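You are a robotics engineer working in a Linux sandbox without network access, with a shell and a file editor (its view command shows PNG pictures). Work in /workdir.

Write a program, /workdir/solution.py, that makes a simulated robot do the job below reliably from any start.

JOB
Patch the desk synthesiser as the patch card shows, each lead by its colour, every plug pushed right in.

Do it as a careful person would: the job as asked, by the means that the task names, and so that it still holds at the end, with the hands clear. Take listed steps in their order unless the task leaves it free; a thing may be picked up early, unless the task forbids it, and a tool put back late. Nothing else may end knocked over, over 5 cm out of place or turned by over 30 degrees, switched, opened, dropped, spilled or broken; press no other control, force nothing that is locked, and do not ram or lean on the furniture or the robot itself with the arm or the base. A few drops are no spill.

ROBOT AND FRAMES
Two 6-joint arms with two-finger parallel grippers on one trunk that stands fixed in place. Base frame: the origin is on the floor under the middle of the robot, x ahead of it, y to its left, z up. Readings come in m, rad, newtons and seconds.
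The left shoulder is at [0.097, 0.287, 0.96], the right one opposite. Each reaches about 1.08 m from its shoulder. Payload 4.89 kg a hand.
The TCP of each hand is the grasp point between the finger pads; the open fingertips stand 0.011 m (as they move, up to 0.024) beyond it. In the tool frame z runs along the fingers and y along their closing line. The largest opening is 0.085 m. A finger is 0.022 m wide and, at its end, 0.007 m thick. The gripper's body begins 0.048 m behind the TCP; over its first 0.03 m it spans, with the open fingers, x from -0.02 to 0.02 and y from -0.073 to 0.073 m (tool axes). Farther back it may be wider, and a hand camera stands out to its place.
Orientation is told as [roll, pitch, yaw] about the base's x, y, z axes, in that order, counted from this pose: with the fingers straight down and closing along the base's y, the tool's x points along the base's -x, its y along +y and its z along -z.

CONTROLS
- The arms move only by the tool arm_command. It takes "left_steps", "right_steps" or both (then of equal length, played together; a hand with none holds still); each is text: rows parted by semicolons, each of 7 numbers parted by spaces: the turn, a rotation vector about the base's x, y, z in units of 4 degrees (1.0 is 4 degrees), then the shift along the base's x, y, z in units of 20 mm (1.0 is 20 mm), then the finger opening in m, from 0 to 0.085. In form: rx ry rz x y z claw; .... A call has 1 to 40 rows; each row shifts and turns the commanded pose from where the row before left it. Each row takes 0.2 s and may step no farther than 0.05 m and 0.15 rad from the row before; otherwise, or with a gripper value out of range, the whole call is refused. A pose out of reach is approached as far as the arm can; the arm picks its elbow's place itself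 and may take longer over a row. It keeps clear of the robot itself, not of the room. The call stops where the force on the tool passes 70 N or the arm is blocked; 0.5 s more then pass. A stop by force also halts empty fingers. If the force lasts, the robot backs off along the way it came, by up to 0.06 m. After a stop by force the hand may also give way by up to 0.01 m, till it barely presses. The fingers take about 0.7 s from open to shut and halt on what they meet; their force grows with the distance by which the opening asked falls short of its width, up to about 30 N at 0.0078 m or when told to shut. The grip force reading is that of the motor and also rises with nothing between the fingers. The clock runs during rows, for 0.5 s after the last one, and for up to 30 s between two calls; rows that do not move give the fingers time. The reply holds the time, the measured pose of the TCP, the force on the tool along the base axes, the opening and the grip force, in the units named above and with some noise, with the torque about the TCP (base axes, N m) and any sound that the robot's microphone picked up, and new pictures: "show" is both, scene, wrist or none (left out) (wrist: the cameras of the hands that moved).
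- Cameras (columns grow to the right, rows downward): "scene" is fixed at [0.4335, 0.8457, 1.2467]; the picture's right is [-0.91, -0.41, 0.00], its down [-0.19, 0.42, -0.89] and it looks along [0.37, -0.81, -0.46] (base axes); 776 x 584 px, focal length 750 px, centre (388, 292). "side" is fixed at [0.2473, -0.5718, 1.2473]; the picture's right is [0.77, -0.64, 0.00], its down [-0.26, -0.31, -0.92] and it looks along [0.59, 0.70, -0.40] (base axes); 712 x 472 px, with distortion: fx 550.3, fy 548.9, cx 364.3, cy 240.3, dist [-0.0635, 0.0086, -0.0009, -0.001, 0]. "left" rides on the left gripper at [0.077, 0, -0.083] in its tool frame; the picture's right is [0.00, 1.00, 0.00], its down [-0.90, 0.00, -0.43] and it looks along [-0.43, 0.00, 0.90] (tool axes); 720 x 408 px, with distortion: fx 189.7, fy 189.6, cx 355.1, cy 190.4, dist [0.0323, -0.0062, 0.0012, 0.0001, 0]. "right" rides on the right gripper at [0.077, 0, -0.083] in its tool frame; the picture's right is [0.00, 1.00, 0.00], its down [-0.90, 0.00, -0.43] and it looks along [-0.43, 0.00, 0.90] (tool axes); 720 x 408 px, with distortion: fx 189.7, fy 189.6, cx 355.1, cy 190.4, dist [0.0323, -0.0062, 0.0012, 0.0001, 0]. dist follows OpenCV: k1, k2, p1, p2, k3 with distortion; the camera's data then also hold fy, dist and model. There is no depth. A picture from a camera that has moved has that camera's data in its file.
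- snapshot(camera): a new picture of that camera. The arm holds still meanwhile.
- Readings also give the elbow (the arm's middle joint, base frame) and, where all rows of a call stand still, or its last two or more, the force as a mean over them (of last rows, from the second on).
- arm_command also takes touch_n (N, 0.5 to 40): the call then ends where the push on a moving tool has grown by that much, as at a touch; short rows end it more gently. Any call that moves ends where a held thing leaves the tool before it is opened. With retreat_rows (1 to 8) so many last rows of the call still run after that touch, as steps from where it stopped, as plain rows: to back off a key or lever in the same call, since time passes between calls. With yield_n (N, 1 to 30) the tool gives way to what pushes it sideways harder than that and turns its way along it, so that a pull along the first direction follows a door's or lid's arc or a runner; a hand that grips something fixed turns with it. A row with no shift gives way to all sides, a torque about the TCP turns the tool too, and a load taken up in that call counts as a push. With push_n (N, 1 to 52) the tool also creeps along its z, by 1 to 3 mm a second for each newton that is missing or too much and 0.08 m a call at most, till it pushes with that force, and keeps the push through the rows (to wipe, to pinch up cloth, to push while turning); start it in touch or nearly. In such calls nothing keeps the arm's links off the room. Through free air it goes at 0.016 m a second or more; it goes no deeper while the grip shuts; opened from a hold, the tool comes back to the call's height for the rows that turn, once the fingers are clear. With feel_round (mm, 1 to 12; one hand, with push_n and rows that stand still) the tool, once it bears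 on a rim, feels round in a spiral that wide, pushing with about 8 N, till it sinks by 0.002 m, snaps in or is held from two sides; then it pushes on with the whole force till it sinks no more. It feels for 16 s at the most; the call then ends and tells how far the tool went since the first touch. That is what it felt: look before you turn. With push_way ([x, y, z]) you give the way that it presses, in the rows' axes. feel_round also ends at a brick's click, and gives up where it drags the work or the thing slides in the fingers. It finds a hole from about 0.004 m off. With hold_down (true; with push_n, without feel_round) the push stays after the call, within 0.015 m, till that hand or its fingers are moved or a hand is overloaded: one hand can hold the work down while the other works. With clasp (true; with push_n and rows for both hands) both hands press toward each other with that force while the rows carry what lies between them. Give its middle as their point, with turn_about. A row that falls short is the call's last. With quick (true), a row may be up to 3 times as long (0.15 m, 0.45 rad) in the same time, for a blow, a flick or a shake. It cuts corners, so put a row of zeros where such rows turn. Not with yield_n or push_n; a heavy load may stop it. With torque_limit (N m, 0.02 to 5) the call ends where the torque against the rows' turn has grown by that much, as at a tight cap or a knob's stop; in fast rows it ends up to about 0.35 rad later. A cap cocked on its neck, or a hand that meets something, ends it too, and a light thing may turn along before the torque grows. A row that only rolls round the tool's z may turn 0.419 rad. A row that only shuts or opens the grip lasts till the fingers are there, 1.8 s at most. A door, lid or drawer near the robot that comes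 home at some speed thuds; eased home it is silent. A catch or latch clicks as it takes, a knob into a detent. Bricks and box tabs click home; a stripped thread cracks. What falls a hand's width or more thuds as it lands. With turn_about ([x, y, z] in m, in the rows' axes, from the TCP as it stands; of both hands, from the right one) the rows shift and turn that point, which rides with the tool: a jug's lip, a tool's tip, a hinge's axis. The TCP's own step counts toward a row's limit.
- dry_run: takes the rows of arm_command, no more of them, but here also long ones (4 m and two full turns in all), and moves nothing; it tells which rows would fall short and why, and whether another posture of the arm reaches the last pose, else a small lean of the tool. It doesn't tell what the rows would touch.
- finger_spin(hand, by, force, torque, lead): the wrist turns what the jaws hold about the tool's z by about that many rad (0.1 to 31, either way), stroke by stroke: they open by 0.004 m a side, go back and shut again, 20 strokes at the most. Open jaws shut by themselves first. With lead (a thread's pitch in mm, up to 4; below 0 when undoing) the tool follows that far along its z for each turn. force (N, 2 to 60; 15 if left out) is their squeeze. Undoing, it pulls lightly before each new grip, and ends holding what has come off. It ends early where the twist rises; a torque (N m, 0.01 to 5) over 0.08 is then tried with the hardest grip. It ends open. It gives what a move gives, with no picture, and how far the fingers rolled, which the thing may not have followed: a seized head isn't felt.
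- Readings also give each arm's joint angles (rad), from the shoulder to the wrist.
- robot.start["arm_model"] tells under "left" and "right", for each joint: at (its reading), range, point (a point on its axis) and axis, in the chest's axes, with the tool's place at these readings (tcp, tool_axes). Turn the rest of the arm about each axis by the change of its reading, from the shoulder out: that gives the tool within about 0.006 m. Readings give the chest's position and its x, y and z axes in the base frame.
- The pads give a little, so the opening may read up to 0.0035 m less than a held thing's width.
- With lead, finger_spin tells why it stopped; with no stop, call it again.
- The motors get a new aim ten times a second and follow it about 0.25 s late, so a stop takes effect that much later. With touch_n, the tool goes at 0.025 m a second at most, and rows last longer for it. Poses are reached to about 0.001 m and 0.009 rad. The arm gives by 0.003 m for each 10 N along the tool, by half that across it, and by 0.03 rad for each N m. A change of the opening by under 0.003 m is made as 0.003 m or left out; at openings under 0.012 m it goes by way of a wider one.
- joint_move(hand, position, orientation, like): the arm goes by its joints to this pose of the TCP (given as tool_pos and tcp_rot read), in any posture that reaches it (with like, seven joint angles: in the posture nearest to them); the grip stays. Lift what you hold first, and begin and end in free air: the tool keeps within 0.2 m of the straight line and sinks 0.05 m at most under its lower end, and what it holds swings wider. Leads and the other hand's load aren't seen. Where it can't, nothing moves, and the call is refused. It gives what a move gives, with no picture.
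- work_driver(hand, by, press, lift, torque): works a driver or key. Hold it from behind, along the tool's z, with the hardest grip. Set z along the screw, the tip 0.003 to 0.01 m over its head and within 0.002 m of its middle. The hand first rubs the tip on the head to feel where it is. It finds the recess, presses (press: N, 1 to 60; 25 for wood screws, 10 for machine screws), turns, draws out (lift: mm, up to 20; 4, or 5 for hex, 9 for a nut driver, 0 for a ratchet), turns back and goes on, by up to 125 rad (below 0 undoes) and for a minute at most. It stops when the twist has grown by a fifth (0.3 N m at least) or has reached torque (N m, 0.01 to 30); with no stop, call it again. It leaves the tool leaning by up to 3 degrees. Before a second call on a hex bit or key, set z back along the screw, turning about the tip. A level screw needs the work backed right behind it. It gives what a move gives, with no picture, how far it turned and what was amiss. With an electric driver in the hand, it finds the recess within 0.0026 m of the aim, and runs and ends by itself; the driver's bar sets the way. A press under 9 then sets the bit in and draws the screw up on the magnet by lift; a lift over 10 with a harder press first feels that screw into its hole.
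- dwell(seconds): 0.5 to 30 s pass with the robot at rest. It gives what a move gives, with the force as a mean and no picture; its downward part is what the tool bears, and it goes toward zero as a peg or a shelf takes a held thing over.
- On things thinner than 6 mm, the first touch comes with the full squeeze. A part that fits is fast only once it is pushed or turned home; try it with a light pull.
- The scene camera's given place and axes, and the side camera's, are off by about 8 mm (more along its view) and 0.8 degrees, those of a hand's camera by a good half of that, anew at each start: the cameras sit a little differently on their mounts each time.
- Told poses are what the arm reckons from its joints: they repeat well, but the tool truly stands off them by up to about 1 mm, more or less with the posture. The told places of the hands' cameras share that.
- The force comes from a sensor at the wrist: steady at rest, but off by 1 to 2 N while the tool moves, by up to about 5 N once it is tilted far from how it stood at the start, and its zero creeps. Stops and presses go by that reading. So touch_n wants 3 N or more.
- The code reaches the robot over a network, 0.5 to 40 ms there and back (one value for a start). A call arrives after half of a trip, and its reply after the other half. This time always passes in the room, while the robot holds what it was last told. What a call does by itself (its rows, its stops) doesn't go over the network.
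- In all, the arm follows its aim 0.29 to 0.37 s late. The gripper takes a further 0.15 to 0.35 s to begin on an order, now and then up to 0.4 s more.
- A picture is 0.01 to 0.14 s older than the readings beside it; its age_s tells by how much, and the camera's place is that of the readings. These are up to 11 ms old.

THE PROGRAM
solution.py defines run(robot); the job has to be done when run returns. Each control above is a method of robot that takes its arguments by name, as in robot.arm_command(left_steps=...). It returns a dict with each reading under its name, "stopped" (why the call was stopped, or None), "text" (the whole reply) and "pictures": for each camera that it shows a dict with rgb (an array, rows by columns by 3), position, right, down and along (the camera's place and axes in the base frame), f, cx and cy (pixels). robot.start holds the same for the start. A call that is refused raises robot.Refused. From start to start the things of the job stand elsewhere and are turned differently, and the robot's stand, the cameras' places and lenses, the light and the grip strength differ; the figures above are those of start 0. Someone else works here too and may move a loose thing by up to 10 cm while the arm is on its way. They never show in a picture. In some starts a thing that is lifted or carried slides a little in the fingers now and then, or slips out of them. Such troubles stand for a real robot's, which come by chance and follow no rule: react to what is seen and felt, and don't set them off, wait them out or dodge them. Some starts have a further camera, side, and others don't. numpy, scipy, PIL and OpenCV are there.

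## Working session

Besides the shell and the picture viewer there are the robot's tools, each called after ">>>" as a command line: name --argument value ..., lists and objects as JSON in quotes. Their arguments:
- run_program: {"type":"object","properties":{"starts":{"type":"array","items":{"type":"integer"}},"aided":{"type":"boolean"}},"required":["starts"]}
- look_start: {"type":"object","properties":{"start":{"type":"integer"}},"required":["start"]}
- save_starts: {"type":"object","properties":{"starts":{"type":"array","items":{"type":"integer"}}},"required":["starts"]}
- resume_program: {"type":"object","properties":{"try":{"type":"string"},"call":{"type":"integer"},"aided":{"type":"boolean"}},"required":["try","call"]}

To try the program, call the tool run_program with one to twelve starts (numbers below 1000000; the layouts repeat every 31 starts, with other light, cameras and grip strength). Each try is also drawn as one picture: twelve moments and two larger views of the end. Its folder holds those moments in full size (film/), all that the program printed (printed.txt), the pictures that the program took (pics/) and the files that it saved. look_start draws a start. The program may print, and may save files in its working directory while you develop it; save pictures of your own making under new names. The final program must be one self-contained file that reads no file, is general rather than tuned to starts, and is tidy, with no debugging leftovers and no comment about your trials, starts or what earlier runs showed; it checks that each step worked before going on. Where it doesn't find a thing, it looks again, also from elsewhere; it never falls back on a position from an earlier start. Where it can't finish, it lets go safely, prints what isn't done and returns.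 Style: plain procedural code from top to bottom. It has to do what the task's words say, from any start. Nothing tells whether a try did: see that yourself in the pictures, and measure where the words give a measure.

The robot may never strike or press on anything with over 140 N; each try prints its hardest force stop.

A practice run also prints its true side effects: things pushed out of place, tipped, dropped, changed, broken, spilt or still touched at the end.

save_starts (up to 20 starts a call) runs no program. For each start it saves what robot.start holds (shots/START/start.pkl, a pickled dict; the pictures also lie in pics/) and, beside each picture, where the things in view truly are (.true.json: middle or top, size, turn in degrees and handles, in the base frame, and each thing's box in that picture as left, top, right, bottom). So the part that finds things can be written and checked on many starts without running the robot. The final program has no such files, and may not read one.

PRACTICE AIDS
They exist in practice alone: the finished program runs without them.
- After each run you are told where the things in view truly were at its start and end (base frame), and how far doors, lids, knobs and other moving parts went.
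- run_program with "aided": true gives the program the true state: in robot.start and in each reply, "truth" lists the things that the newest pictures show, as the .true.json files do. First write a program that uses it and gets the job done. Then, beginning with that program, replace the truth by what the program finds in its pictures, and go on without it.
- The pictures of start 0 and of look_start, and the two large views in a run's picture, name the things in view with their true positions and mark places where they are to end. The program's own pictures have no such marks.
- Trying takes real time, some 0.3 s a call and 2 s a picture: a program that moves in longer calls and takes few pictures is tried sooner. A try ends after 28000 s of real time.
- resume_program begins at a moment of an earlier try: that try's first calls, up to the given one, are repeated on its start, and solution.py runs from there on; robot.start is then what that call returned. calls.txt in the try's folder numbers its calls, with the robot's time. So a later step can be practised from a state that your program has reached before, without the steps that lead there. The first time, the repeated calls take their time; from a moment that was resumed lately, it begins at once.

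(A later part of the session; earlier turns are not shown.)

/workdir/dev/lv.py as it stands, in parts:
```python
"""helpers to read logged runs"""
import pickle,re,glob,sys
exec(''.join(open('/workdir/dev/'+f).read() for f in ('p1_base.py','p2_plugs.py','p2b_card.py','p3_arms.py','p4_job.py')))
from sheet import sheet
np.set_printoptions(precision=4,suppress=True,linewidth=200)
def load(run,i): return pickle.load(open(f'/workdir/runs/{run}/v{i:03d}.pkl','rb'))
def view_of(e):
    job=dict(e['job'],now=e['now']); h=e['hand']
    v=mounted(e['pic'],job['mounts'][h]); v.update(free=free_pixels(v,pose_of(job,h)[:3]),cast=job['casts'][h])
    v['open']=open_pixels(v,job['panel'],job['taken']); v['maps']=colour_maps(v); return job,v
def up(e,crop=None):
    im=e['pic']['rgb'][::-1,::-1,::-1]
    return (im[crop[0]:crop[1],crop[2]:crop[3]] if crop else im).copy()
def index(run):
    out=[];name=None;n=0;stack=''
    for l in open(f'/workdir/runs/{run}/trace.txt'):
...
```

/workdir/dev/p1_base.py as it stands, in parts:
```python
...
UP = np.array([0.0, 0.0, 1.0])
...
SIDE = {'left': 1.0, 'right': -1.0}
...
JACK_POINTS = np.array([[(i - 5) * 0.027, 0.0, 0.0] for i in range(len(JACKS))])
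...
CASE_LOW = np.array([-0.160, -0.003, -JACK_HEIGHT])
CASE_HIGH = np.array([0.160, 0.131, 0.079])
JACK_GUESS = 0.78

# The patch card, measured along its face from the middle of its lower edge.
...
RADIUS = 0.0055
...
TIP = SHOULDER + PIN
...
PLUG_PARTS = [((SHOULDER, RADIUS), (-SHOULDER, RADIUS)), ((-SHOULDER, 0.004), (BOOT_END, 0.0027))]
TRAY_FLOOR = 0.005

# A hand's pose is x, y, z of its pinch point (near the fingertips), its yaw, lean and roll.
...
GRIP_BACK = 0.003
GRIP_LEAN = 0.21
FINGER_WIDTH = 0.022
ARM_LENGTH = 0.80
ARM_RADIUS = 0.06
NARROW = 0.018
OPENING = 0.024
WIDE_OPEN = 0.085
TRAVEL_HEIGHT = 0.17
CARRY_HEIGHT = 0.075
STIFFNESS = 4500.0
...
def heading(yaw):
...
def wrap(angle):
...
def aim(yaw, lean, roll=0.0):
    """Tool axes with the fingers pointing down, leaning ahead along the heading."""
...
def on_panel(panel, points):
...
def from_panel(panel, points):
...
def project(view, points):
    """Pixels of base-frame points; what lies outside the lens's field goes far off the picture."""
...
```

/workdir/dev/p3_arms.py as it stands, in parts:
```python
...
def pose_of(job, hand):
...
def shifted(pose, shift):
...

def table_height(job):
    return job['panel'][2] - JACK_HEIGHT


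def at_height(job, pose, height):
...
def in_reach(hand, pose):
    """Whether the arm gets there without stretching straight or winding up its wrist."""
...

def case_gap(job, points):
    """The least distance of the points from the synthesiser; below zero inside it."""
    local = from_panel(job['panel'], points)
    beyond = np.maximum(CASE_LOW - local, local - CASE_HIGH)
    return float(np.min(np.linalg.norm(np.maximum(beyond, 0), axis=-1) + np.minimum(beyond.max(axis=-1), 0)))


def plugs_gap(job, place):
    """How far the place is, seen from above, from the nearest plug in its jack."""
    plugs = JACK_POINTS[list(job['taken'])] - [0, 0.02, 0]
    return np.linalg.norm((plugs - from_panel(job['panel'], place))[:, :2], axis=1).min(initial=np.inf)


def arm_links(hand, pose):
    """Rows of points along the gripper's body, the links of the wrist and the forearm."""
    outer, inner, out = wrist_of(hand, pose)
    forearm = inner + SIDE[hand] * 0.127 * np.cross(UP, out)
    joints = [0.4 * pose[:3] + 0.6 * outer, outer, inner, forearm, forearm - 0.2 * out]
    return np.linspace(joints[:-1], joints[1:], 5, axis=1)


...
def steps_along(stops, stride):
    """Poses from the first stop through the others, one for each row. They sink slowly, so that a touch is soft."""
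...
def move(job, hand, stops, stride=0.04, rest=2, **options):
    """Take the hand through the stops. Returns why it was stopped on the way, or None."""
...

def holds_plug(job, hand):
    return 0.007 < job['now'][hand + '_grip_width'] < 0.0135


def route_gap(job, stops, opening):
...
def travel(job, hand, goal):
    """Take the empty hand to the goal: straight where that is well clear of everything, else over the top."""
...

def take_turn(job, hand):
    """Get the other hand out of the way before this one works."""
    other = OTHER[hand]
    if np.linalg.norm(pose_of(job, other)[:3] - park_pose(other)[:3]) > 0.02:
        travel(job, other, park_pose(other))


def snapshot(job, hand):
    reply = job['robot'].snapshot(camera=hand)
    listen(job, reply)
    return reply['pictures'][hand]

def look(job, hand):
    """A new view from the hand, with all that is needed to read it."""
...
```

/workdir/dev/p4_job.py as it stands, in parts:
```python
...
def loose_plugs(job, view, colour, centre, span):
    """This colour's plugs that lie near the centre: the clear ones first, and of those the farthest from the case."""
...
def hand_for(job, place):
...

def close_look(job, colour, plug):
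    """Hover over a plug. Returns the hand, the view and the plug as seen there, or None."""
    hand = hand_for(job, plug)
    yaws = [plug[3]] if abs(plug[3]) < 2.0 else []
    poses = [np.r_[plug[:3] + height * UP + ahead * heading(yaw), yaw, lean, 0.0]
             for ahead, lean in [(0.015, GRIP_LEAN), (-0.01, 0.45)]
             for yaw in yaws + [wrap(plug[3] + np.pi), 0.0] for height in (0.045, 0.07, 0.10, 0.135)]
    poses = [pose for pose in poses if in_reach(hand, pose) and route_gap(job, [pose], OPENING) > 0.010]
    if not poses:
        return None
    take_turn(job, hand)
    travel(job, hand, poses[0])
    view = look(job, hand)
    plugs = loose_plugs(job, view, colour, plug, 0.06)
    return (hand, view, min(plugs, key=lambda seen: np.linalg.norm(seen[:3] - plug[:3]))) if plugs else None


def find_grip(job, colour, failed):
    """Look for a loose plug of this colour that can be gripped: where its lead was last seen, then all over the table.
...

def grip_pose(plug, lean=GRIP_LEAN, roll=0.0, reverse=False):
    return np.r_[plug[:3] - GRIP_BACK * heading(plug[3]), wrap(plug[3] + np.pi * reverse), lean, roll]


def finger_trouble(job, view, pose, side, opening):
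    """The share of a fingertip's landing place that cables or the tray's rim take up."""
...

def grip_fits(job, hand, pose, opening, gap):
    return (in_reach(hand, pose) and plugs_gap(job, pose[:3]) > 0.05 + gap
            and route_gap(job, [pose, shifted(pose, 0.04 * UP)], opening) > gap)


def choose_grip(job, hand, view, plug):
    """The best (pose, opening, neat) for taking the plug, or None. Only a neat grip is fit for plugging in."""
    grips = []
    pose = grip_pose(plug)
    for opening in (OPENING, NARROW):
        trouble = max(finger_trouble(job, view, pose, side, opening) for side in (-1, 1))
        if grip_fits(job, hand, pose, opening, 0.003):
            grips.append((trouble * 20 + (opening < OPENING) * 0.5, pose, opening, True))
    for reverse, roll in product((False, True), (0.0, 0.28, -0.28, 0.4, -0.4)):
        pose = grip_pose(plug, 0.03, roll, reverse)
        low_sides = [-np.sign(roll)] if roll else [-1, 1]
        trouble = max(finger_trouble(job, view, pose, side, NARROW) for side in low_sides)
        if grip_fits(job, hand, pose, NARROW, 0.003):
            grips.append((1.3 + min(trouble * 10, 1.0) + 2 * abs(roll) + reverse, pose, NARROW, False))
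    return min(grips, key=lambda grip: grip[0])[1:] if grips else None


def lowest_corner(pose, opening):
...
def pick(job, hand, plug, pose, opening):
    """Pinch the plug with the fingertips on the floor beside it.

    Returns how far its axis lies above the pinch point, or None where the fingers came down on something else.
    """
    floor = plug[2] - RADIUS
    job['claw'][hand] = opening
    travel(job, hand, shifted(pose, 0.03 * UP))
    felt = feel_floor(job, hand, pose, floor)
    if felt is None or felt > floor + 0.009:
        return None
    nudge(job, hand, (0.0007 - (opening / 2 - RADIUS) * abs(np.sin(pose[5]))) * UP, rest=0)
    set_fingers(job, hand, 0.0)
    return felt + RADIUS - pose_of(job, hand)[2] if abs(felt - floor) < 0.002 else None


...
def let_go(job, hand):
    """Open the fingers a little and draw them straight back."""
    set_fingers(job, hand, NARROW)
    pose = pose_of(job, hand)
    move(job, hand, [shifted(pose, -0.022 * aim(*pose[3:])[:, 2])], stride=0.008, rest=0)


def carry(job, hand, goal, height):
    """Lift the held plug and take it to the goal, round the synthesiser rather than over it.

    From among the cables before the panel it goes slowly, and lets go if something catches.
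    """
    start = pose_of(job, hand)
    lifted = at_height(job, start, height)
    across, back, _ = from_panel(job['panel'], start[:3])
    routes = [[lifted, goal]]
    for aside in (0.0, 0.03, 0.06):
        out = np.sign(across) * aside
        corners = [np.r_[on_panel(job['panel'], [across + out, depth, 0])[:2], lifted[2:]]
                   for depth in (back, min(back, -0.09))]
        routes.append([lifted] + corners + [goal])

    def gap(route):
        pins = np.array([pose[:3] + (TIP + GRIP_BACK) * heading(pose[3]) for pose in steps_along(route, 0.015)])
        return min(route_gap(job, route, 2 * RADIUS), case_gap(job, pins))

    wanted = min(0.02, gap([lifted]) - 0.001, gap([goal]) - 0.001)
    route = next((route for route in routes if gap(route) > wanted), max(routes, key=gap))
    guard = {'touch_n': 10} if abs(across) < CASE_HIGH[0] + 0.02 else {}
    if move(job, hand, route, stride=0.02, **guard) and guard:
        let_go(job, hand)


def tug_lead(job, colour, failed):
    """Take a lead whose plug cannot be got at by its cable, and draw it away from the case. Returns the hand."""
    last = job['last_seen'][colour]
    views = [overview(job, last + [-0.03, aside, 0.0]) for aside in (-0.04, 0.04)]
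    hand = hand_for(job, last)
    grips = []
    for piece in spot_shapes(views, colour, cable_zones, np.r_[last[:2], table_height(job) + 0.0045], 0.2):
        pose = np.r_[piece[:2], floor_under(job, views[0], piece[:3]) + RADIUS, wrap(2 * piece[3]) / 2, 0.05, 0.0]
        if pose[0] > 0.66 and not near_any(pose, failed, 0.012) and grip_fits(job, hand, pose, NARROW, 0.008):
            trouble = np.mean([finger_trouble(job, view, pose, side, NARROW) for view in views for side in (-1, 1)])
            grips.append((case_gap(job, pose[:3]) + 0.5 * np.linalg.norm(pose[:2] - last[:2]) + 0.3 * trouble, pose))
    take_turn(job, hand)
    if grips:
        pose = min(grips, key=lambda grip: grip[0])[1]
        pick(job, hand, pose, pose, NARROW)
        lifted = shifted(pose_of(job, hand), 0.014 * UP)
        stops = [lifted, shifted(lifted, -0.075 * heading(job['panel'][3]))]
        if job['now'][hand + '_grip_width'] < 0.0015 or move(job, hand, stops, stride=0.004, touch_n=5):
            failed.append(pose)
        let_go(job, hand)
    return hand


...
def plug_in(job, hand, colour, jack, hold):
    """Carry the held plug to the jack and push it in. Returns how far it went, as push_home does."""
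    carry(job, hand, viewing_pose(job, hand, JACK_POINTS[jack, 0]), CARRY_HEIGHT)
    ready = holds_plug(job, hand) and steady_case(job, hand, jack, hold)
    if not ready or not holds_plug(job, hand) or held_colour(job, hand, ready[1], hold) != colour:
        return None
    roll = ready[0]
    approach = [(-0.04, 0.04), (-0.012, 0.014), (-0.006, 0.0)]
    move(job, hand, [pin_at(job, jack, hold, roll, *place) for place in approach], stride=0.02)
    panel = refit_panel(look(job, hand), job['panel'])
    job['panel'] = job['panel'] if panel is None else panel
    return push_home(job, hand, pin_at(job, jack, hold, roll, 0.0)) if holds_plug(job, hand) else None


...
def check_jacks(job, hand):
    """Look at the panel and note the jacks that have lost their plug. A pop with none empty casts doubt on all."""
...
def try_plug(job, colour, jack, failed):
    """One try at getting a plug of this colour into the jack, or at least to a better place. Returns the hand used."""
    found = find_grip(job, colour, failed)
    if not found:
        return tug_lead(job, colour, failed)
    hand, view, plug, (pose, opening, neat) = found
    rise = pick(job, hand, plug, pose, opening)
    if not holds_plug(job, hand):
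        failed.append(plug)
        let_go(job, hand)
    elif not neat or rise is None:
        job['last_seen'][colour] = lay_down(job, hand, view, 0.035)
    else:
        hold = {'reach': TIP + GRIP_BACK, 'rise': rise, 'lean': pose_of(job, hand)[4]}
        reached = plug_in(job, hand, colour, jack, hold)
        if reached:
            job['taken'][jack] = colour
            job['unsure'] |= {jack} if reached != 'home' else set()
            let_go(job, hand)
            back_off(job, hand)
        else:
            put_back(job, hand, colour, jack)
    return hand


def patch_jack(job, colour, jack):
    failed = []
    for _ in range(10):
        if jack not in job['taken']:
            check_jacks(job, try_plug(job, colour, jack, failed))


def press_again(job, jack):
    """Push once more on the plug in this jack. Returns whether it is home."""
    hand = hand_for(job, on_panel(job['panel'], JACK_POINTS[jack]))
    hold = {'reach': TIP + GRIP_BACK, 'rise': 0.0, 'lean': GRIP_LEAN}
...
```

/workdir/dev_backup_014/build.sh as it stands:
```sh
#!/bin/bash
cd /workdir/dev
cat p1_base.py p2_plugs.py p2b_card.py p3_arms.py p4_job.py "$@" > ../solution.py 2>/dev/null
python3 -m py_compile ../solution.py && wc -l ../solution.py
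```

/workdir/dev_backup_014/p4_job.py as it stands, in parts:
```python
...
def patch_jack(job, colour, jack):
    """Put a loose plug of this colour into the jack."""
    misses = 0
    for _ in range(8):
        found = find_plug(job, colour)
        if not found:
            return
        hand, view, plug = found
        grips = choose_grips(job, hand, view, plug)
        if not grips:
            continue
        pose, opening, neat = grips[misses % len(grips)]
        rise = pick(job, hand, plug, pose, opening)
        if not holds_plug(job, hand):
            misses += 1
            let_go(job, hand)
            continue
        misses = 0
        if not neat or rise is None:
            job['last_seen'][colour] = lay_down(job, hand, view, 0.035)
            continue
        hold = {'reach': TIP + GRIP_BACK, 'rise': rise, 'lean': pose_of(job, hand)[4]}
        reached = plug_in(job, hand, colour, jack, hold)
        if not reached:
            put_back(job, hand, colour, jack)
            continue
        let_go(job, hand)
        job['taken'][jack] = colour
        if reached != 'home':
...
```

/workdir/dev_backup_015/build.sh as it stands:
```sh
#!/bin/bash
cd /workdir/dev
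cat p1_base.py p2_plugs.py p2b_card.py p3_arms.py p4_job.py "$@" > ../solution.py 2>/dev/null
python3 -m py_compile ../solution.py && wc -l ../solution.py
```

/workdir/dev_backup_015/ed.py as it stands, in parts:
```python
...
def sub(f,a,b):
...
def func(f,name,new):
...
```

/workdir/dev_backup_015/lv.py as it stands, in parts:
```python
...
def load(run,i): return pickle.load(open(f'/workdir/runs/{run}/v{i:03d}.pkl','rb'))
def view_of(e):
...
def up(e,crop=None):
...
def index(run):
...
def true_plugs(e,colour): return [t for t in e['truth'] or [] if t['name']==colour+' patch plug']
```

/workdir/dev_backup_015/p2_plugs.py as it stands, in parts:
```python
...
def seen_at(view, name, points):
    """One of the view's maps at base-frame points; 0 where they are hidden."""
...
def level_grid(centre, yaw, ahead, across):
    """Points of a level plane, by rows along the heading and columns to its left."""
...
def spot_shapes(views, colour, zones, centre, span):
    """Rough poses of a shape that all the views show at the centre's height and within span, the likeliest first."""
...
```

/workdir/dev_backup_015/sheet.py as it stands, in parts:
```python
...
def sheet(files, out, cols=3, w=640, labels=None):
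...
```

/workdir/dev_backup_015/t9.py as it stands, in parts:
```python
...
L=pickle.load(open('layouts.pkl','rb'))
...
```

```bash
cd /workdir/dev; cat > k16.py <<'EOF'
exec(open("lv.py").read())
def stuck(run,col,jack,nth=0):
    idx=[i for i,nm,n in index(run) if nm==(col,jack)]
    es=[(i,load(run,i)) for i in idx[:40]]
    k=[j for j,(i,e) in enumerate(es) if 'tug_lead' in e['tag']][0]
    return es[:k+3],k
CASES=[('016_start3114','red',9),('016_start3119','blue',10),('016_start31022','white',4),('016_start620026','white',4),('016_start620030','white',4),('016_start620030','red',1),('016_start620001','yellow',5),('016_start620001','red',9)]
if __name__=='__main__':
  ims=[];lab=[]
  for run,col,jack in CASES:
    es,k=stuck(run,col,jack); i,e=es[k]; job,v=view_of(e)
    tp=[t for _,e2 in es[k-3:] for t in true_plugs(e2,col) if t['centre'][2]<0.77]
    T={tuple(t['centre']):t['yaw'] for t in tp}
    print(run,col,i,job['taken'],[((from_panel(job['panel'],c)*1000).round(0),round((y+90-np.degrees(job['panel'][3])+90)%180-90)) for c,y in T.items()])
    c=np.array(tp[-1]['centre'])
    vs=[es[k][1],[e2 for _,e2 in es if e2['tag'].endswith('check_jacks/update_panel')][-1] if any(e2['tag'].endswith('check_jacks/update_panel') for _,e2 in es) else es[0][1]]
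    for e2 in vs:
        _,v=view_of(e2); p=project(v,c); im=np.pad(v['rgb'],((200,200),(200,200),(0,0)))[...,::-1]
        x,y=int(p[0])+200,int(p[1])+200; im=im[y-85:y+60,x-95:x+95][::-1,::-1]
        ims.append(cv2.resize(im,None,fx=2,fy=2,interpolation=cv2.INTER_CUBIC)); lab.append(run[9:]+' '+col)
  sheet(ims,'/workdir/view/k16.png',cols=4,w=380,labels=lab)
EOF
python3 k16.py; grep -n -B7 -A6 "passed its limit" ../runs/016_start31022/trace.txt | cut -c1-200
```

```text
016_start3114 red 89 {3: 'blue', 10: 'blue', 7: 'white', 4: 'white', 2: 'yellow', 5: 'yellow', 6: 'green', 0: 'green', 1: 'red'} [(array([-65., -51., -29.]), -62)]
016_start3119 blue 38 {3: 'blue'} [(array([-64., -39., -34.]), -12), (array([-67., -33., -34.]), -4)]
016_start31022 white 51 {3: 'blue', 10: 'blue', 7: 'white'} [(array([ 58., -24., -32.]), -6), (array([ 57., -24., -34.]), -10)]
016_start620026 white 47 {3: 'blue', 10: 'blue', 7: 'white'} [(array([  7., -46., -31.]), -71), (array([ 10., -39., -32.]), -74)]
016_start620030 white 38 {7: 'white'} [(array([ 14., -23., -33.]), 29), (array([ 26., -23., -33.]), 27)]
016_start620030 red 213 {7: 'white', 3: 'blue', 10: 'blue', 2: 'yellow', 5: 'yellow', 6: 'green', 0: 'green'} [(array([-84., -42., -33.]), -34), (array([-98., -33., -33.]), -24), (array([-80., -93., -34.]), -45), (array([-97., -92., -32.]), -26)]
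016_start620001 yellow 63 {3: 'blue', 10: 'blue', 7: 'white', 4: 'white', 2: 'yellow'} [(array([ -0., -50., -25.]), -44), (array([  2., -55., -25.]), -50)]
016_start620001 red 143 {3: 'blue', 10: 'blue', 7: 'white', 4: 'white', 2: 'yellow', 5: 'yellow', 6: 'green', 0: 'green', 1: 'red'} [(array([ -71., -142.,  -33.]), -69)]
2121-    < choose_grip ([0.7332 0.0145 0.7451 0.3607 0.0300 0.0000], 0.0180, False)
2122-    > pick left [0.7360 0.0156 0.7451 0.3607 0.0000] [0.7332 0.0145 0.7451 0.3607 0.0300 0.0000] 0.0180 call 1016 t 1795.3 real 3018
2123-       . l 4 P [   4.1 -107.6   -4.3] [20.7  1.5  0. ] F [0.2, 0.9, 0.5] w 0.0184  
2124-      > feel_floor left [0.7332 0.0145 0.7451 0.3607 0.0300 0.0000] 0.7396 call 1017 t 1797.5 real 3021
2125-         . l 18 P [   5.7 -106.   -30.7] [20.6  1.8  0. ] F [1.8, 0.1, 1.8] w 0.0184 stopped in row 10 (left hand): the force on the tool changed by as muc 
2126-      < feel_floor 0.7456
2127-       . l 1 P [   5.8 -106.1  -30.4] [20.6  1.7  0. ] F [1.2, 0.4, 1.3] w 0.0184  
2128:       . l 3 P [   5.1 -106.2  -26.2] [20.6  1.7 -0.1] F [-0.1, 0.5, 5.5] w 0.0 stopped in row 1 (left hand): the force on the tool passed its limit a 
2129-    < pick None
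2130-    > check_jacks left call 1023 t 1807.1 real 3076
2131-      > update_panel left call 1024 t 1809.3 real 3078
2132-         # view 346
2133-      < update_panel <d>
2134-    < check_jacks None
```

View /workdir/view/k16.png

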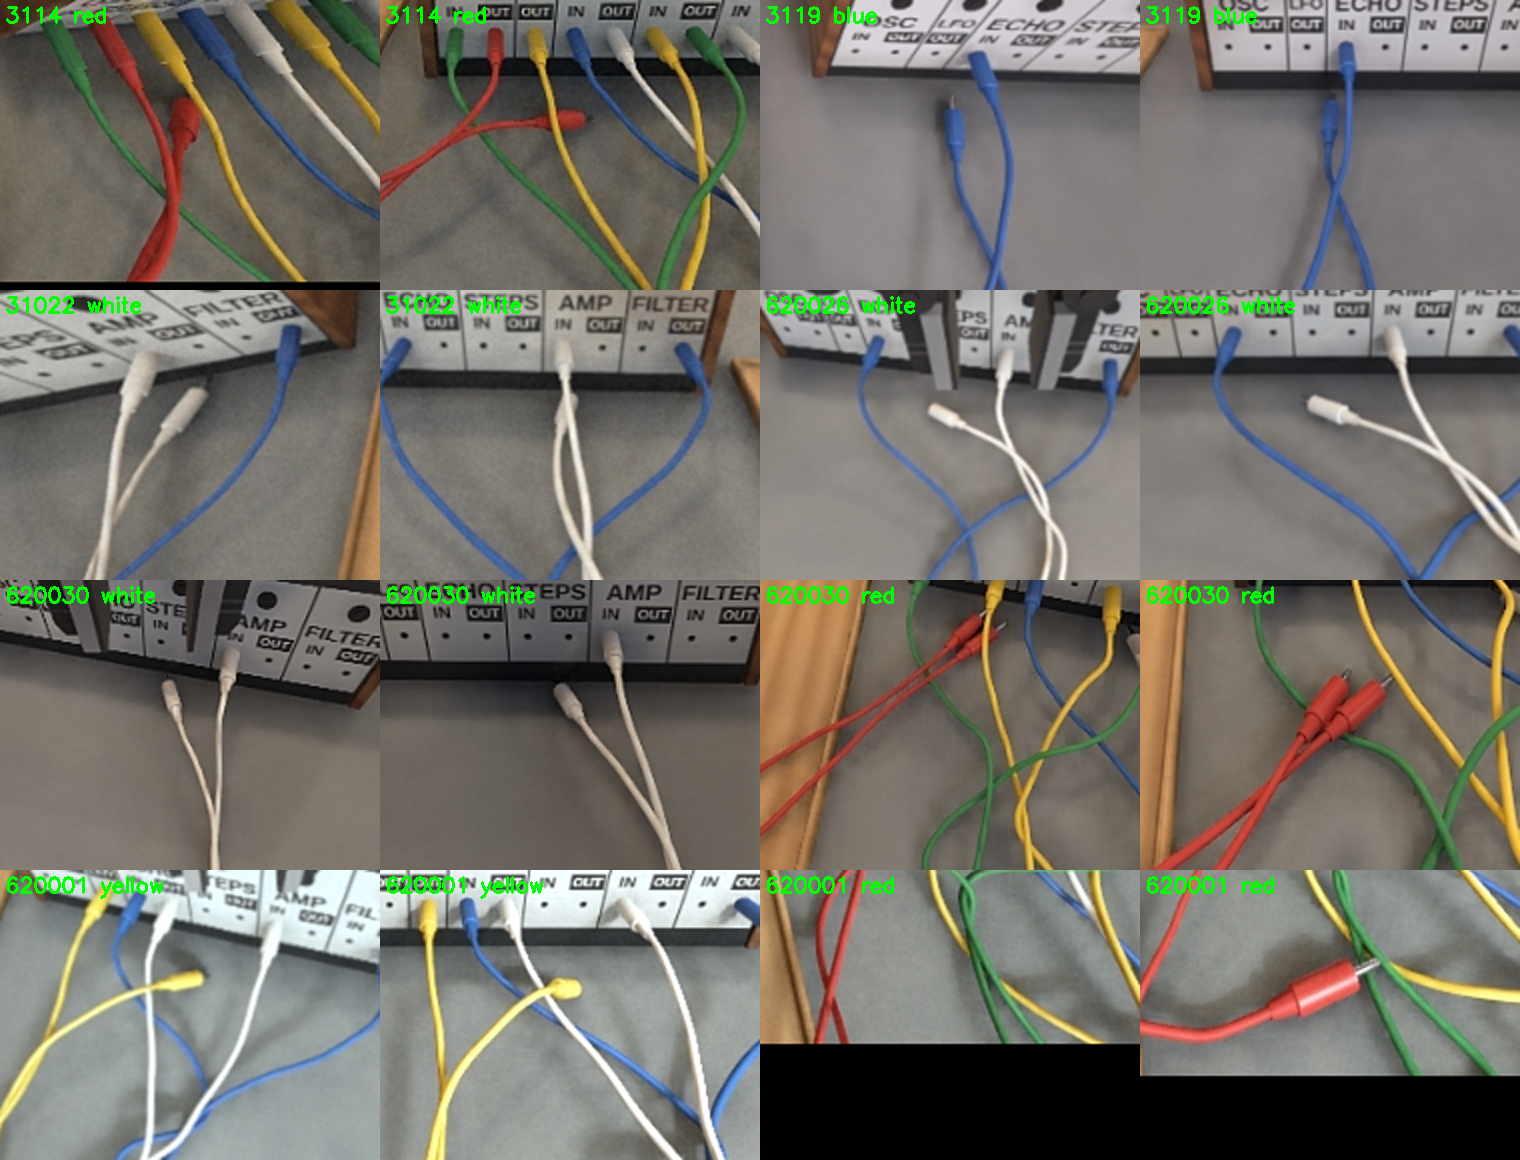

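```bash
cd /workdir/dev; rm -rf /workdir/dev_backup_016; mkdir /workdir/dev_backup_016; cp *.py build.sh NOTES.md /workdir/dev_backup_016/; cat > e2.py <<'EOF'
exec(open('ed.py').read())
sub('p1_base.py',"JACK_GUESS = 0.78\n","PLUG_LOW = np.array([-0.009, -0.036, -0.004])\nPLUG_HIGH = np.array([0.009, 0.0, 0.006])\nJACK_GUESS = 0.78\n")
sub('p1_base.py',"GRIP_LEAN = 0.21\n","GRIP_LEAN = 0.21\nLOW_LEAN = 0.58\n")
func('p3_arms.py','case_gap','''
def case_gap(job, points):
    """The least distance of the points from the synthesiser and the plugs in it; below zero inside them."""
    local = from_panel(job['panel'], points).reshape(-1, 1, 3)
    jacks = JACK_POINTS[list(job['taken'])]
    lows, highs = np.vstack([CASE_LOW, jacks + PLUG_LOW]), np.vstack([CASE_HIGH, jacks + PLUG_HIGH])
    beyond = np.maximum(lows - local, local - highs)
    return float(np.min(np.linalg.norm(np.maximum(beyond, 0), axis=-1) + np.minimum(beyond.max(axis=-1), 0)))
''')
s=open('p3_arms.py').read()
a=s.index('def plugs_gap'); b=s.index('def arm_links'); s=s[:a]+s[b:]
s=s.replace('''def table_height(job):''','''def backed(pose, distance):
    """The pose drawn back along the fingers."""
    return shifted(pose, -distance * aim(*pose[3:])[:, 2])


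def table_height(job):''')
open('p3_arms.py','w').write(s)
func('p4_job.py','grip_pose','''
def grip_pose(plug, lean, roll=0.0, reverse=False, back=GRIP_BACK):
    """The pose that has the fingertips on the floor on either side of the plug."""
    pose = np.r_[plug[:3] - back * heading(plug[3]), wrap(plug[3] + np.pi * reverse), lean, roll]
    return shifted(pose, (plug[2] - RADIUS - lowest_corner(pose, NARROW)) * UP)
''')
func('p4_job.py','grip_fits','''
def grip_fits(job, hand, pose, opening, gap):
    return in_reach(hand, pose) and route_gap(job, [pose, backed(pose, 0.04)], opening) > gap
''')
func('p4_job.py','choose_grip','''
def choose_grip(job, hand, view, plug):
    """The best (pose, opening, neat) for taking the plug, or None. Only a neat grip is fit for plugging in."""
    def trouble(pose, opening):
        low_sides = [-np.sign(pose[5])] if pose[5] else [-1, 1]
        return max(finger_trouble(job, view, pose, side, opening) for side in low_sides)

    pose = grip_pose(plug, GRIP_LEAN)
    grips = [(20 * trouble(pose, OPENING), pose, OPENING, True), (0.5 + 20 * trouble(pose, NARROW), pose, NARROW, True),
             (2.25, grip_pose(plug, LOW_LEAN), NARROW, True)]
    for lean, roll, reverse, back in product((0.03, LOW_LEAN), (0.0, 0.28, -0.28, 0.4, -0.4), (0, 1), (0.003, 0.009)):
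        pose = grip_pose(plug, lean, roll, reverse, back)
        cost = 1.1 + min(10 * trouble(pose, NARROW), 1.0) + 2 * (abs(roll) + lean) + reverse + 50 * back
        grips.append((cost, pose, NARROW, False))
    grips.sort(key=lambda grip: grip[0])
    return next((grip[1:] for grip in grips if grip_fits(job, hand, grip[1], grip[2], 0.003)), None)
''')
func('p4_job.py','feel_floor','''
def feel_floor(job, hand, pose, floor, way=-UP):
    """Lower the hand this way through the pose until it touches. Returns the fingertips' height there, or None."""
    opening = job['now'][hand + '_grip_width']
    down = shifted(pose, (floor - lowest_corner(pose, opening)) * UP)
    if not move(job, hand, [shifted(down, -0.014 * way)], stride=0.005, rest=0, touch_n=5):
        if not move(job, hand, [shifted(down, 0.008 * way)], stride=0.0012, rest=0, touch_n=3):
            return None
    return lowest_corner(pose_of(job, hand), opening)
''')
sub('p4_job.py','''    travel(job, hand, shifted(pose, 0.03 * UP))
    felt = feel_floor(job, hand, pose, floor)
    if felt is None or felt > floor + 0.009:
''','''    travel(job, hand, backed(pose, 0.03 + 0.06 * (pose[4] > GRIP_LEAN)))
    felt = feel_floor(job, hand, pose, floor, aim(*pose[3:])[:, 2])
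    if felt is None or felt > floor + 0.0048:
''')
sub('p4_job.py','''    pose = pose_of(job, hand)
    move(job, hand, [shifted(pose, -0.022 * aim(*pose[3:])[:, 2])], stride=0.008, rest=0)
''','''    move(job, hand, [backed(pose_of(job, hand), 0.022)], stride=0.008, rest=0)
''')
EOF
python3 e2.py; cat > k17.py <<'EOF'
exec(open("k16.py").read().split("if __name__")[0])
CASES+=[('016_start31020','green',6)]
for run,col,jack in CASES:
    idx=[i for i,nm,n in index(run) if nm==(col,jack)]
    es=[(i,load(run,i)) for i in idx]
    k=[j for j,(i,e) in enumerate(es) if 'tug_lead' in e['tag']][0]
    j0=max([j for j,(i,e) in enumerate(es[:k]) if 'check_jacks' in e['tag']] or [0])
    print(run,col); line=''
    for i,e in es[j0:k+2]:
        job,v=view_of(e); tp=[t for t in true_plugs(e,col) if t['centre'][2]<0.772]
        if not tp: continue
        c=np.array(tp[0]['centre']); ps=[p for p in loose_plugs(job,v,col,c,0.1) if min(np.linalg.norm(p[:2]-t['centre'][:2]) for t in tp)<0.02]
        line+=' %d%s:'%(i,e['tag'].split('/')[-1][0])
        if ps:
            g=choose_grip(job,hand_for(job,ps[0]),v,ps[0]); line+='e%.0f'%(1000*min(np.linalg.norm(ps[0][:2]-t['centre'][:2]) for t in tp))
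            line+='(l%.2f r%.2f %s)'%(g[0][4],g[0][5],'N' if g[2] else 'b%.0f'%(1000*np.linalg.norm(g[0][:2]-ps[0][:2]))) if g else '(none)'
        else: line+='-'
    print(line)
EOF
python3 k17.py
```

```text
016_start3114 red
 79o:- 80o:- 81o:- 82o:- 83o:- 84o:e13(none) 85c:e2(l0.03 r0.28 b3) 86o:- 87o:- 88o:e19(l0.58 r0.40 b9) 89o:- 90o:e7(l0.03 r0.28 b9)
016_start3119 blue
 28o:e2(l0.58 r0.00 N) 29c:e2(l0.58 r0.00 N) 30o:e2(l0.58 r0.00 N) 31o:e3(l0.03 r0.28 b9) 32o:e2(l0.58 r0.00 N) 33o:- 34o:e2(l0.58 r0.00 N) 35o:e3(l0.58 r0.00 N) 36o:- 37o:e2(l0.58 r0.00 N) 38o:e2(l0.58 r0.00 N) 39o:e2(l0.58 r0.00 N)
016_start31022 white
 40o:e3(none) 41c:- 42o:e4(none) 43o:- 44o:e7(none) 45o:e3(none) 46o:e7(none) 47c:- 48o:- 49o:- 50o:e8(none) 51o:e4(none) 52o:e3(none)
016_start620026 white
 36u:e3(l0.03 r-0.40 b3) 37o:e2(l0.03 r-0.40 b3) 38c:e2(l0.03 r-0.28 b3) 39o:e3(l0.03 r-0.40 b3) 40o:e1(l0.03 r-0.28 b9) 41o:e9(l0.03 r-0.40 b3) 42o:- 43o:e8(l0.03 r-0.28 b9) 44o:- 45o:- 46o:- 47o:e2(l0.03 r-0.40 b3) 48o:e3(l0.03 r-0.40 b3)
016_start620030 white
 27u:e4(l0.58 r-0.28 b9) 28o:e0(l0.58 r-0.28 b3) 29c:e2(l0.58 r-0.28 b3) 30o:e1(l0.58 r-0.28 b3) 31o:e2(l0.58 r0.00 N) 32o:e3(l0.58 r-0.40 b3) 33o:e6(l0.58 r-0.28 b3) 34o:- 35o:- 36o:- 37o:- 38o:e2(l0.58 r0.00 N) 39o:e2(l0.58 r-0.28 b3)
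016_start620030 red
 203u:- 204o:- 205o:- 206o:- 207o:- 208o:- 209o:- 210o:- 211o:- 212o:- 213o:- 214o:-
016_start620001 yellow
 51u:e11(none) 52o:e4(l0.03 r0.28 b3) 53c:e1(l0.03 r0.28 b3) 54o:e5(l0.03 r0.40 b3) 55o:e10(l0.03 r0.40 b3) 56c:- 57o:- 58o:- 59o:- 60o:e18(none) 61o:- 62o:- 63o:e6(l0.03 r0.28 b9) 64o:e5(l0.03 r0.28 b9)
016_start620001 red

016_start31020 green
 88u:e3(l0.21 r0.00 N) 118o:e4(none) 119c:e1(none) 120o:e5(none) 121o:e15(none) 122c:e1(none) 123o:- 124o:- 125o:- 126o:- 127o:- 128o:- 129o:e5(none) 130o:e7(none)
```

```bash
cd /workdir/dev; grep -h -B1 "< pick" ../runs/015_*/trace.txt | grep -o " w [0-9.]*" | sort | uniq -c | tr '\n' ' '; cat > k18.py <<'EOF'
exec(open("lv.py").read())
ims=[];lab=[]
for run,col,vs in [('016_start620001','red',range(130,145)),('016_start31020','green',[119,122]),('016_start31022','white',[41,47])]:
    for i in vs:
        e=load(run,i); job,v=view_of(e); tp=[t for t in true_plugs(e,col) if t['centre'][2]<0.772]
        if not tp: print(i,e['tag'],'no truth',from_panel(job['panel'],pose_of(job,e['hand'])[:3])); continue
        c=np.array(tp[0]['centre']); lv=np.r_[c[:2],table_height(job)+0.0105]
        cs=[p for p in spot_shapes([v],col,plug_zones,lv,0.24)]
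        near=[k for k,p in enumerate(cs) if np.linalg.norm(p[:2]-c[:2])<0.02]
        ps=loose_plugs(job,v,col,c,0.24)
        print(i,e['tag'][11:],(from_panel(job['panel'],c)*1000).round(0),project(v,c).round(0),'ranks',near,'found',[round(1000*np.linalg.norm(p[:2]-c[:2])) for p in ps])
        if 'close' in e['tag']:
            p=project(v,c); im=np.pad(v['rgb'],((200,200),(200,200),(0,0)))[...,::-1]
            x,y=int(p[0])+200,int(p[1])+200; im=im[max(y-85,0):y+60,x-95:x+95][::-1,::-1]
            if im.size: ims.append(cv2.resize(im,(380,290),interpolation=cv2.INTER_CUBIC)); lab.append(run[9:]+' %d'%i)
sheet(ims,'/workdir/view/k18.png',cols=4,w=300,labels=lab)
EOF
python3 k18.py
```

```text
      1  w 0.0103       1  w 0.0104      25  w 0.0107      24  w 0.0108      50  w 0.0109 130 patch_jack/plug_in no truth [-0.1079 -0.0347 -0.0005]
131 patch_jack/check_jacks/update_panel no truth [-0.1078 -0.1006  0.1005]
132 patch_jack/overview no truth [-0.3097 -0.0543  0.1309]
133 patch_jack/overview no truth [-0.3049 -0.0187  0.1294]
134 patch_jack/overview no truth [-0.3037 -0.1833  0.1299]
135 patch_jack/overview no truth [-0.3273  0.0683  0.1299]
136 patch_jack/overview no truth [-0.0888 -0.1366  0.1306]
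137 patch_jack/close_look no truth [-0.1297 -0.1286  0.0148]
138 patch_jack/close_look no truth [-0.1006 -0.0383  0.0108]
139 patch_jack/overview no truth [ 0.1443 -0.0766  0.1296]
140 patch_jack/overview no truth [0.2746 0.1352 0.1302]
141 patch_jack/overview no truth [0.2519 0.2215 0.1299]
142 patch_jack/overview no truth [ 0.3543 -0.01    0.1302]
143 patch_jack/tug_lead/overview no truth [-0.2628 -0.0728  0.1305]
144 patch_jack/tug_lead/overview no truth [-0.3408 -0.0926  0.13  ]
119 close_look [ 31. -20. -11.] [356. 140.] ranks [0] found [1]
122 close_look [ 31. -20. -11.] [369. 136.] ranks [0] found [1]
41 close_look [ 58. -24. -32.] [351. 137.] ranks [] found []
47 close_look [ 58. -24. -32.] [359. 132.] ranks [] found []
```

View /workdir/view/k18.png

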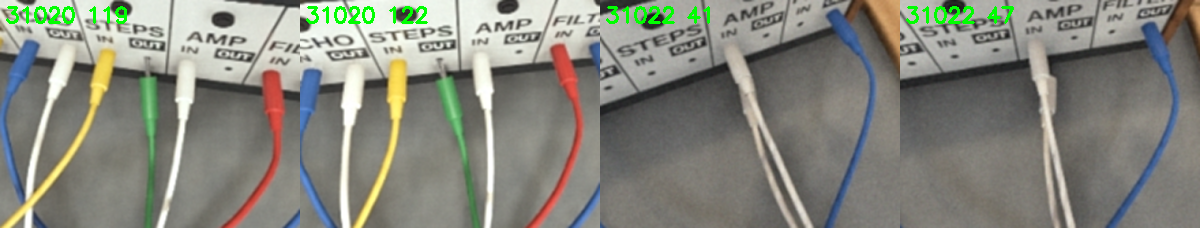

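```bash
cd /workdir/dev; cat > e3.py <<'EOF'
exec(open('ed.py').read())
func('p3_arms.py','holds_plug','''
def holds(job, hand, part):
    """Whether the fingers are closed on a lead, at this part or a thicker one."""
    return THINNEST[part] < job['now'][hand + '_grip_width'] < 2 * RADIUS + 0.0025
''')
sub('p1_base.py',"TRAY_FLOOR = 0.005\n","THINNEST = {'cable': 0.0015, 'boot': 0.0045, 'barrel': 0.0085}\nTRAY_FLOOR = 0.005\n")
func('p4_job.py','close_look','''
def close_look(job, colour, plug):
    """Hover over a plug, and beside it if it is hidden from there. Returns the hand, the view and the plug, or None."""
    hand = hand_for(job, plug)
    take_turn(job, hand)
    for swing in (0.0, -SIDE[hand] * 0.7):
        yaws = [yaw for yaw in wrap(np.array([plug[3], plug[3] + np.pi, 0.0]) + swing) if abs(yaw) < 2.0]
        poses = [np.r_[plug[:3] + height * UP + ahead * heading(yaw), yaw, lean, 0.0]
                 for ahead, lean in [(0.015, GRIP_LEAN), (-0.01, 0.45)] for yaw in yaws
                 for height in (0.045, 0.07, 0.10, 0.135)]
        for pose in [pose for pose in poses if in_reach(hand, pose) and route_gap(job, [pose], OPENING) > 0.010][:1]:
            travel(job, hand, pose)
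            view = look(job, hand)
            plugs = loose_plugs(job, view, colour, plug, 0.06)
            if plugs:
                return hand, view, min(plugs, key=lambda seen: np.linalg.norm(seen[:3] - plug[:3]))
    return None
''')
func('p4_job.py','finger_trouble','''
def finger_trouble(job, view, plug, side, opening):
    """The share of a fingertip's landing place, on this side of the plug, that cables or the tray's rim take up."""
    def patch(margin):
        return level_grid(plug[:3], plug[3], np.arange(-0.012 - margin, 0.012 + margin, 0.001) - GRIP_BACK,
                          side * np.arange(0.009, opening / 2 + 0.008 + margin, 0.001))

    on_tray = plug[2] > table_height(job) + RADIUS + TRAY_FLOOR / 2
    cables = seen_at(view, 'lead', patch(0.0)) > 0.45
    other_floor = seen_at(view, 'table' if on_tray else 'wood', patch(0.005 * on_tray)) > 0.6
    return max(cables.mean(), other_floor.mean())
''')
func('p4_job.py','grip_fits','''
def grip_fits(job, hand, pose, opening, gap):
    return in_reach(hand, pose) and route_gap(job, [pose, backed(pose, APPROACH)], opening) > gap
''')
sub('p1_base.py',"TRAVEL_HEIGHT = 0.17\n","APPROACH = 0.045\nTRAVEL_HEIGHT = 0.17\n")
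sub('p4_job.py',"backed(pose, 0.03 + 0.06 * (pose[4] > GRIP_LEAN))","backed(pose, APPROACH)")
func('p4_job.py','choose_grip','''
def choose_grip(job, hand, view, plug):
    """The best (pose, opening, neat) for taking the plug, or None. Only a neat grip is fit for plugging in.

    A rolled hand lifts one finger over a rim, and a hand that leans low reaches under plugs in their jacks.
    """
    wide, (right, left) = [[finger_trouble(job, view, plug, side, opening) for side in (-1, 1)]
                           for opening in (OPENING, NARROW)]
    grips = [(20 * max(wide), grip_pose(plug, GRIP_LEAN), OPENING, True),
             (0.5 + 20 * max(right, left), grip_pose(plug, GRIP_LEAN), NARROW, True),
             (2.25, grip_pose(plug, LOW_LEAN), NARROW, True)]
    for lean, roll, reverse, back in product((0.03, LOW_LEAN), (0.0, 0.28, -0.28, 0.4, -0.4), (False, True),
                                             (GRIP_BACK, 0.009, 0.015)):
        trouble = max(right, left) if not roll else right if (roll > 0) != reverse else left
        cost = 1.1 + min(10 * trouble, 1.0) + 2 * (abs(roll) + lean) + reverse + 50 * back
        grips.append((cost, grip_pose(plug, lean, roll, reverse, back), NARROW, False))
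    grips.sort(key=lambda grip: grip[0])
    return next((grip[1:] for grip in grips if grip_fits(job, hand, grip[1], grip[2], 0.003)), None)
''')
func('p4_job.py','carry','''
def carry(job, hand, goal, height):
    """Lift the held plug and take it to the goal, round the synthesiser rather than over it.

    From before the panel it first draws the plug clear of those in the jacks, goes slowly and lets go if it catches.
    """
    def gap(route):
        pins = np.array([pose[:3] + (TIP + GRIP_BACK) * heading(pose[3]) for pose in steps_along(route, 0.015)])
        return min(route_gap(job, route, 2 * RADIUS), case_gap(job, pins))

    start = pose_of(job, hand)
    across, back, _ = from_panel(job['panel'], start[:3])
    guard = {'touch_n': 10} if abs(across) < CASE_HIGH[0] + 0.02 and back < 0 else {}
    if guard and back > -0.085:
        start, back = shifted(start, 0.005 * UP - (back + 0.085) * heading(job['panel'][3])), -0.085
    lifted = at_height(job, start, height)
    routes = [[lifted, goal]]
    for aside in np.sign(across) * np.array([0.0, 0.03, 0.06]):
        corners = [np.r_[on_panel(job['panel'], [across + aside, depth, 0])[:2], lifted[2:]]
                   for depth in (back, min(back, -0.09))]
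        routes.append([lifted] + corners + [goal])
    wanted = min(0.02, gap([lifted]) - 0.001, gap([goal]) - 0.001)
    route = next((route for route in routes if gap(route) > wanted), max(routes, key=gap))
    if move(job, hand, [start] + route, stride=0.02, **guard) and guard:
        let_go(job, hand)
''')
sub('p4_job.py','''    """Take a lead whose plug cannot be got at by its cable, and draw it away from the case. Returns the hand."""''',
 '''    """Draw a lead whose plug cannot be got at away from the case by its cable. Returns the hand used, or None."""''')
sub('p4_job.py','''    take_turn(job, hand)
    if grips:
        pose = min(grips, key=lambda grip: grip[0])[1]
        pick(job, hand, pose, pose, NARROW)
        lifted = shifted(pose_of(job, hand), 0.014 * UP)
        stops = [lifted, shifted(lifted, -0.075 * heading(job['panel'][3]))]
        if job['now'][hand + '_grip_width'] < 0.0015 or move(job, hand, stops, stride=0.004, touch_n=5):
            failed.append(pose)
        let_go(job, hand)
    return hand
''','''    if not grips:
        return None
    pose = min(grips, key=lambda grip: grip[0])[1]
    take_turn(job, hand)
    pick(job, hand, pose, pose, NARROW)
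    lifted = shifted(pose_of(job, hand), 0.008 * UP)
    stops = [lifted, shifted(lifted, -0.075 * heading(job['panel'][3]))]
    if not holds(job, hand, 'cable') or move(job, hand, stops, stride=0.004, touch_n=5):
        failed.append(pose)
    let_go(job, hand)
    return hand
''')
func('p4_job.py','patch_jack','''
def patch_jack(job, colour, jack):
    """Try until the jack has its plug, or nothing is left to try."""
    failed = []
    for _ in range(10):
        hand = jack not in job['taken'] and try_plug(job, colour, jack, failed)
        if not hand:
            return
        check_jacks(job, hand)
''')
s=open('p4_job.py').read()
s=s.replace('''    ready = holds_plug(job, hand) and steady_case''','''    ready = holds(job, hand, 'barrel') and steady_case''')
s=s.replace('''    if not ready or not holds_plug(job, hand) or held''','''    if not ready or not holds(job, hand, 'barrel') or held''')
s=s.replace('''roll, 0.0)) if holds_plug(job, hand) else None''','''roll, 0.0)) if holds(job, hand, 'barrel') else None''')
s=s.replace('''    elif not neat or rise is None:''','''    elif not neat or rise is None or not holds(job, hand, 'barrel'):''')
s=s.replace("holds_plug(job, hand)","holds(job, hand, 'boot')")
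s=s.replace('''    """One try at getting a plug of this colour into the jack, or at least to a better place. Returns the hand used."""''','''    """One try at getting this colour's plug into the jack or to a better place. Returns the hand used, or None."""''')
open('p4_job.py','w').write(s)
EOF
python3 e3.py; grep -n holds_plug p*.py; python3 k17.py | cut -c1-260; cat > k19.py <<'EOF'
exec(open("lv.py").read())
import os
def nums(s): return np.array([float(x) for x in s.split()])
n=0
for run in [r for r in sorted(os.listdir('../runs')) if r[:3] in sys.argv[1:]]:
    last=None; L=open(f'/workdir/runs/{run}/trace.txt').read().splitlines()
    for k,l in enumerate(L):
        m=re.search(r'# view (\d+)',l)
        if m: last=int(m.group(1))
        m=re.search(r'> choose_grip (\w+) <d> \[(.*?)\]',l)
        if m and 'None' not in L[k+1]:
            job,v=view_of(load(run,last)); g=choose_grip(job,m.group(1),v,nums(m.group(2)))
            old=nums(re.search(r'\[(.*?)\]',L[k+1]).group(1)); op=float(re.search(r'\], (\S+),',L[k+1]).group(1)); n+=1
            if not g or np.abs(g[0]-old)[[0,1,3,4,5]].max()>0.001 or abs(op-g[1])>1e-4: print(run,last,old[3:],op,g and (g[0][3:],g[1:],(g[0]-old)[:3]))
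print(n)
EOF
python3 k19.py 015
```

```text
016_start3114 red
 79o:- 80o:- 81o:- 82o:- 83o:- 84o:e13(l0.58 r0.40 b15) 85c:e2(l0.03 r0.28 b3) 86o:- 87o:- 88o:e19(l0.58 r0.40 b9) 89o:- 90o:e7(l0.58 r0.00 N)
016_start3119 blue
 28o:e2(l0.03 r0.00 b15) 29c:e2(l0.58 r0.00 N) 30o:e2(l0.03 r0.00 b15) 31o:e3(l0.03 r0.00 b15) 32o:e2(l0.58 r0.00 N) 33o:- 34o:e2(l0.58 r0.00 N) 35o:e3(l0.58 r0.00 N) 36o:- 37o:e2(l0.58 r0.00 N) 38o:e2(l0.03 r0.00 b15) 39o:e2(l0.03 r0.00 b15)
016_start31022 white
 40o:e3(l0.58 r0.00 b15) 41c:- 42o:e4(l0.58 r0.00 b15) 43o:- 44o:e7(none) 45o:e3(l0.58 r0.00 b15) 46o:e7(none) 47c:- 48o:- 49o:- 50o:e8(l0.58 r0.00 b15) 51o:e4(l0.58 r0.00 b15) 52o:e3(l0.58 r0.00 b15)
016_start620026 white
 36u:e3(l0.03 r-0.40 b3) 37o:e2(l0.03 r-0.40 b3) 38c:e2(l0.03 r-0.28 b3) 39o:e3(l0.03 r-0.40 b3) 40o:e1(l0.03 r-0.40 b3) 41o:e9(l0.03 r-0.40 b3) 42o:- 43o:e8(l0.03 r-0.40 b3) 44o:- 45o:- 46o:- 47o:e2(l0.03 r-0.40 b3) 48o:e3(l0.03 r-0.40 b3)
016_start620030 white
 27u:e4(l0.58 r-0.28 b9) 28o:e0(l0.03 r-0.40 b15) 29c:e2(l0.03 r-0.28 b15) 30o:e1(l0.03 r-0.40 b15) 31o:e2(l0.58 r0.00 N) 32o:e3(l0.03 r-0.40 b15) 33o:e6(l0.03 r-0.40 b15) 34o:- 35o:- 36o:- 37o:- 38o:e2(l0.58 r0.00 N) 39o:e2(l0.03 r-0.40 b15)
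016_start620030 red
 203u:- 204o:- 205o:- 206o:- 207o:- 208o:- 209o:- 210o:- 211o:- 212o:- 213o:- 214o:-
016_start620001 yellow
 51u:e11(none) 52o:e4(l0.03 r0.28 b3) 53c:e1(l0.03 r0.28 b3) 54o:e5(l0.03 r0.40 b3) 55o:e10(l0.03 r0.40 b3) 56c:- 57o:- 58o:- 59o:- 60o:e18(l0.58 r0.40 b15) 61o:- 62o:- 63o:e6(l0.03 r0.40 b3) 64o:e5(l0.03 r0.40 b3)
016_start620001 red

016_start31020 green
 88u:e3(l0.21 r0.00 N) 118o:e4(none) 119c:e1(none) 120o:e5(none) 121o:e15(none) 122c:e1(none) 123o:- 124o:- 125o:- 126o:- 127o:- 128o:- 129o:e5(none) 130o:e7(none)
101
```

```bash
cd /workdir/dev; sed -i 's/^P_DROP, P_SLIDE, P_TILT = .*/P_DROP, P_SLIDE, P_TILT = 0.13, 0.05, 0.05/' faults.py; ./build.sh log_tail.py faults.py
```

```text
1455 ../solution.py
```

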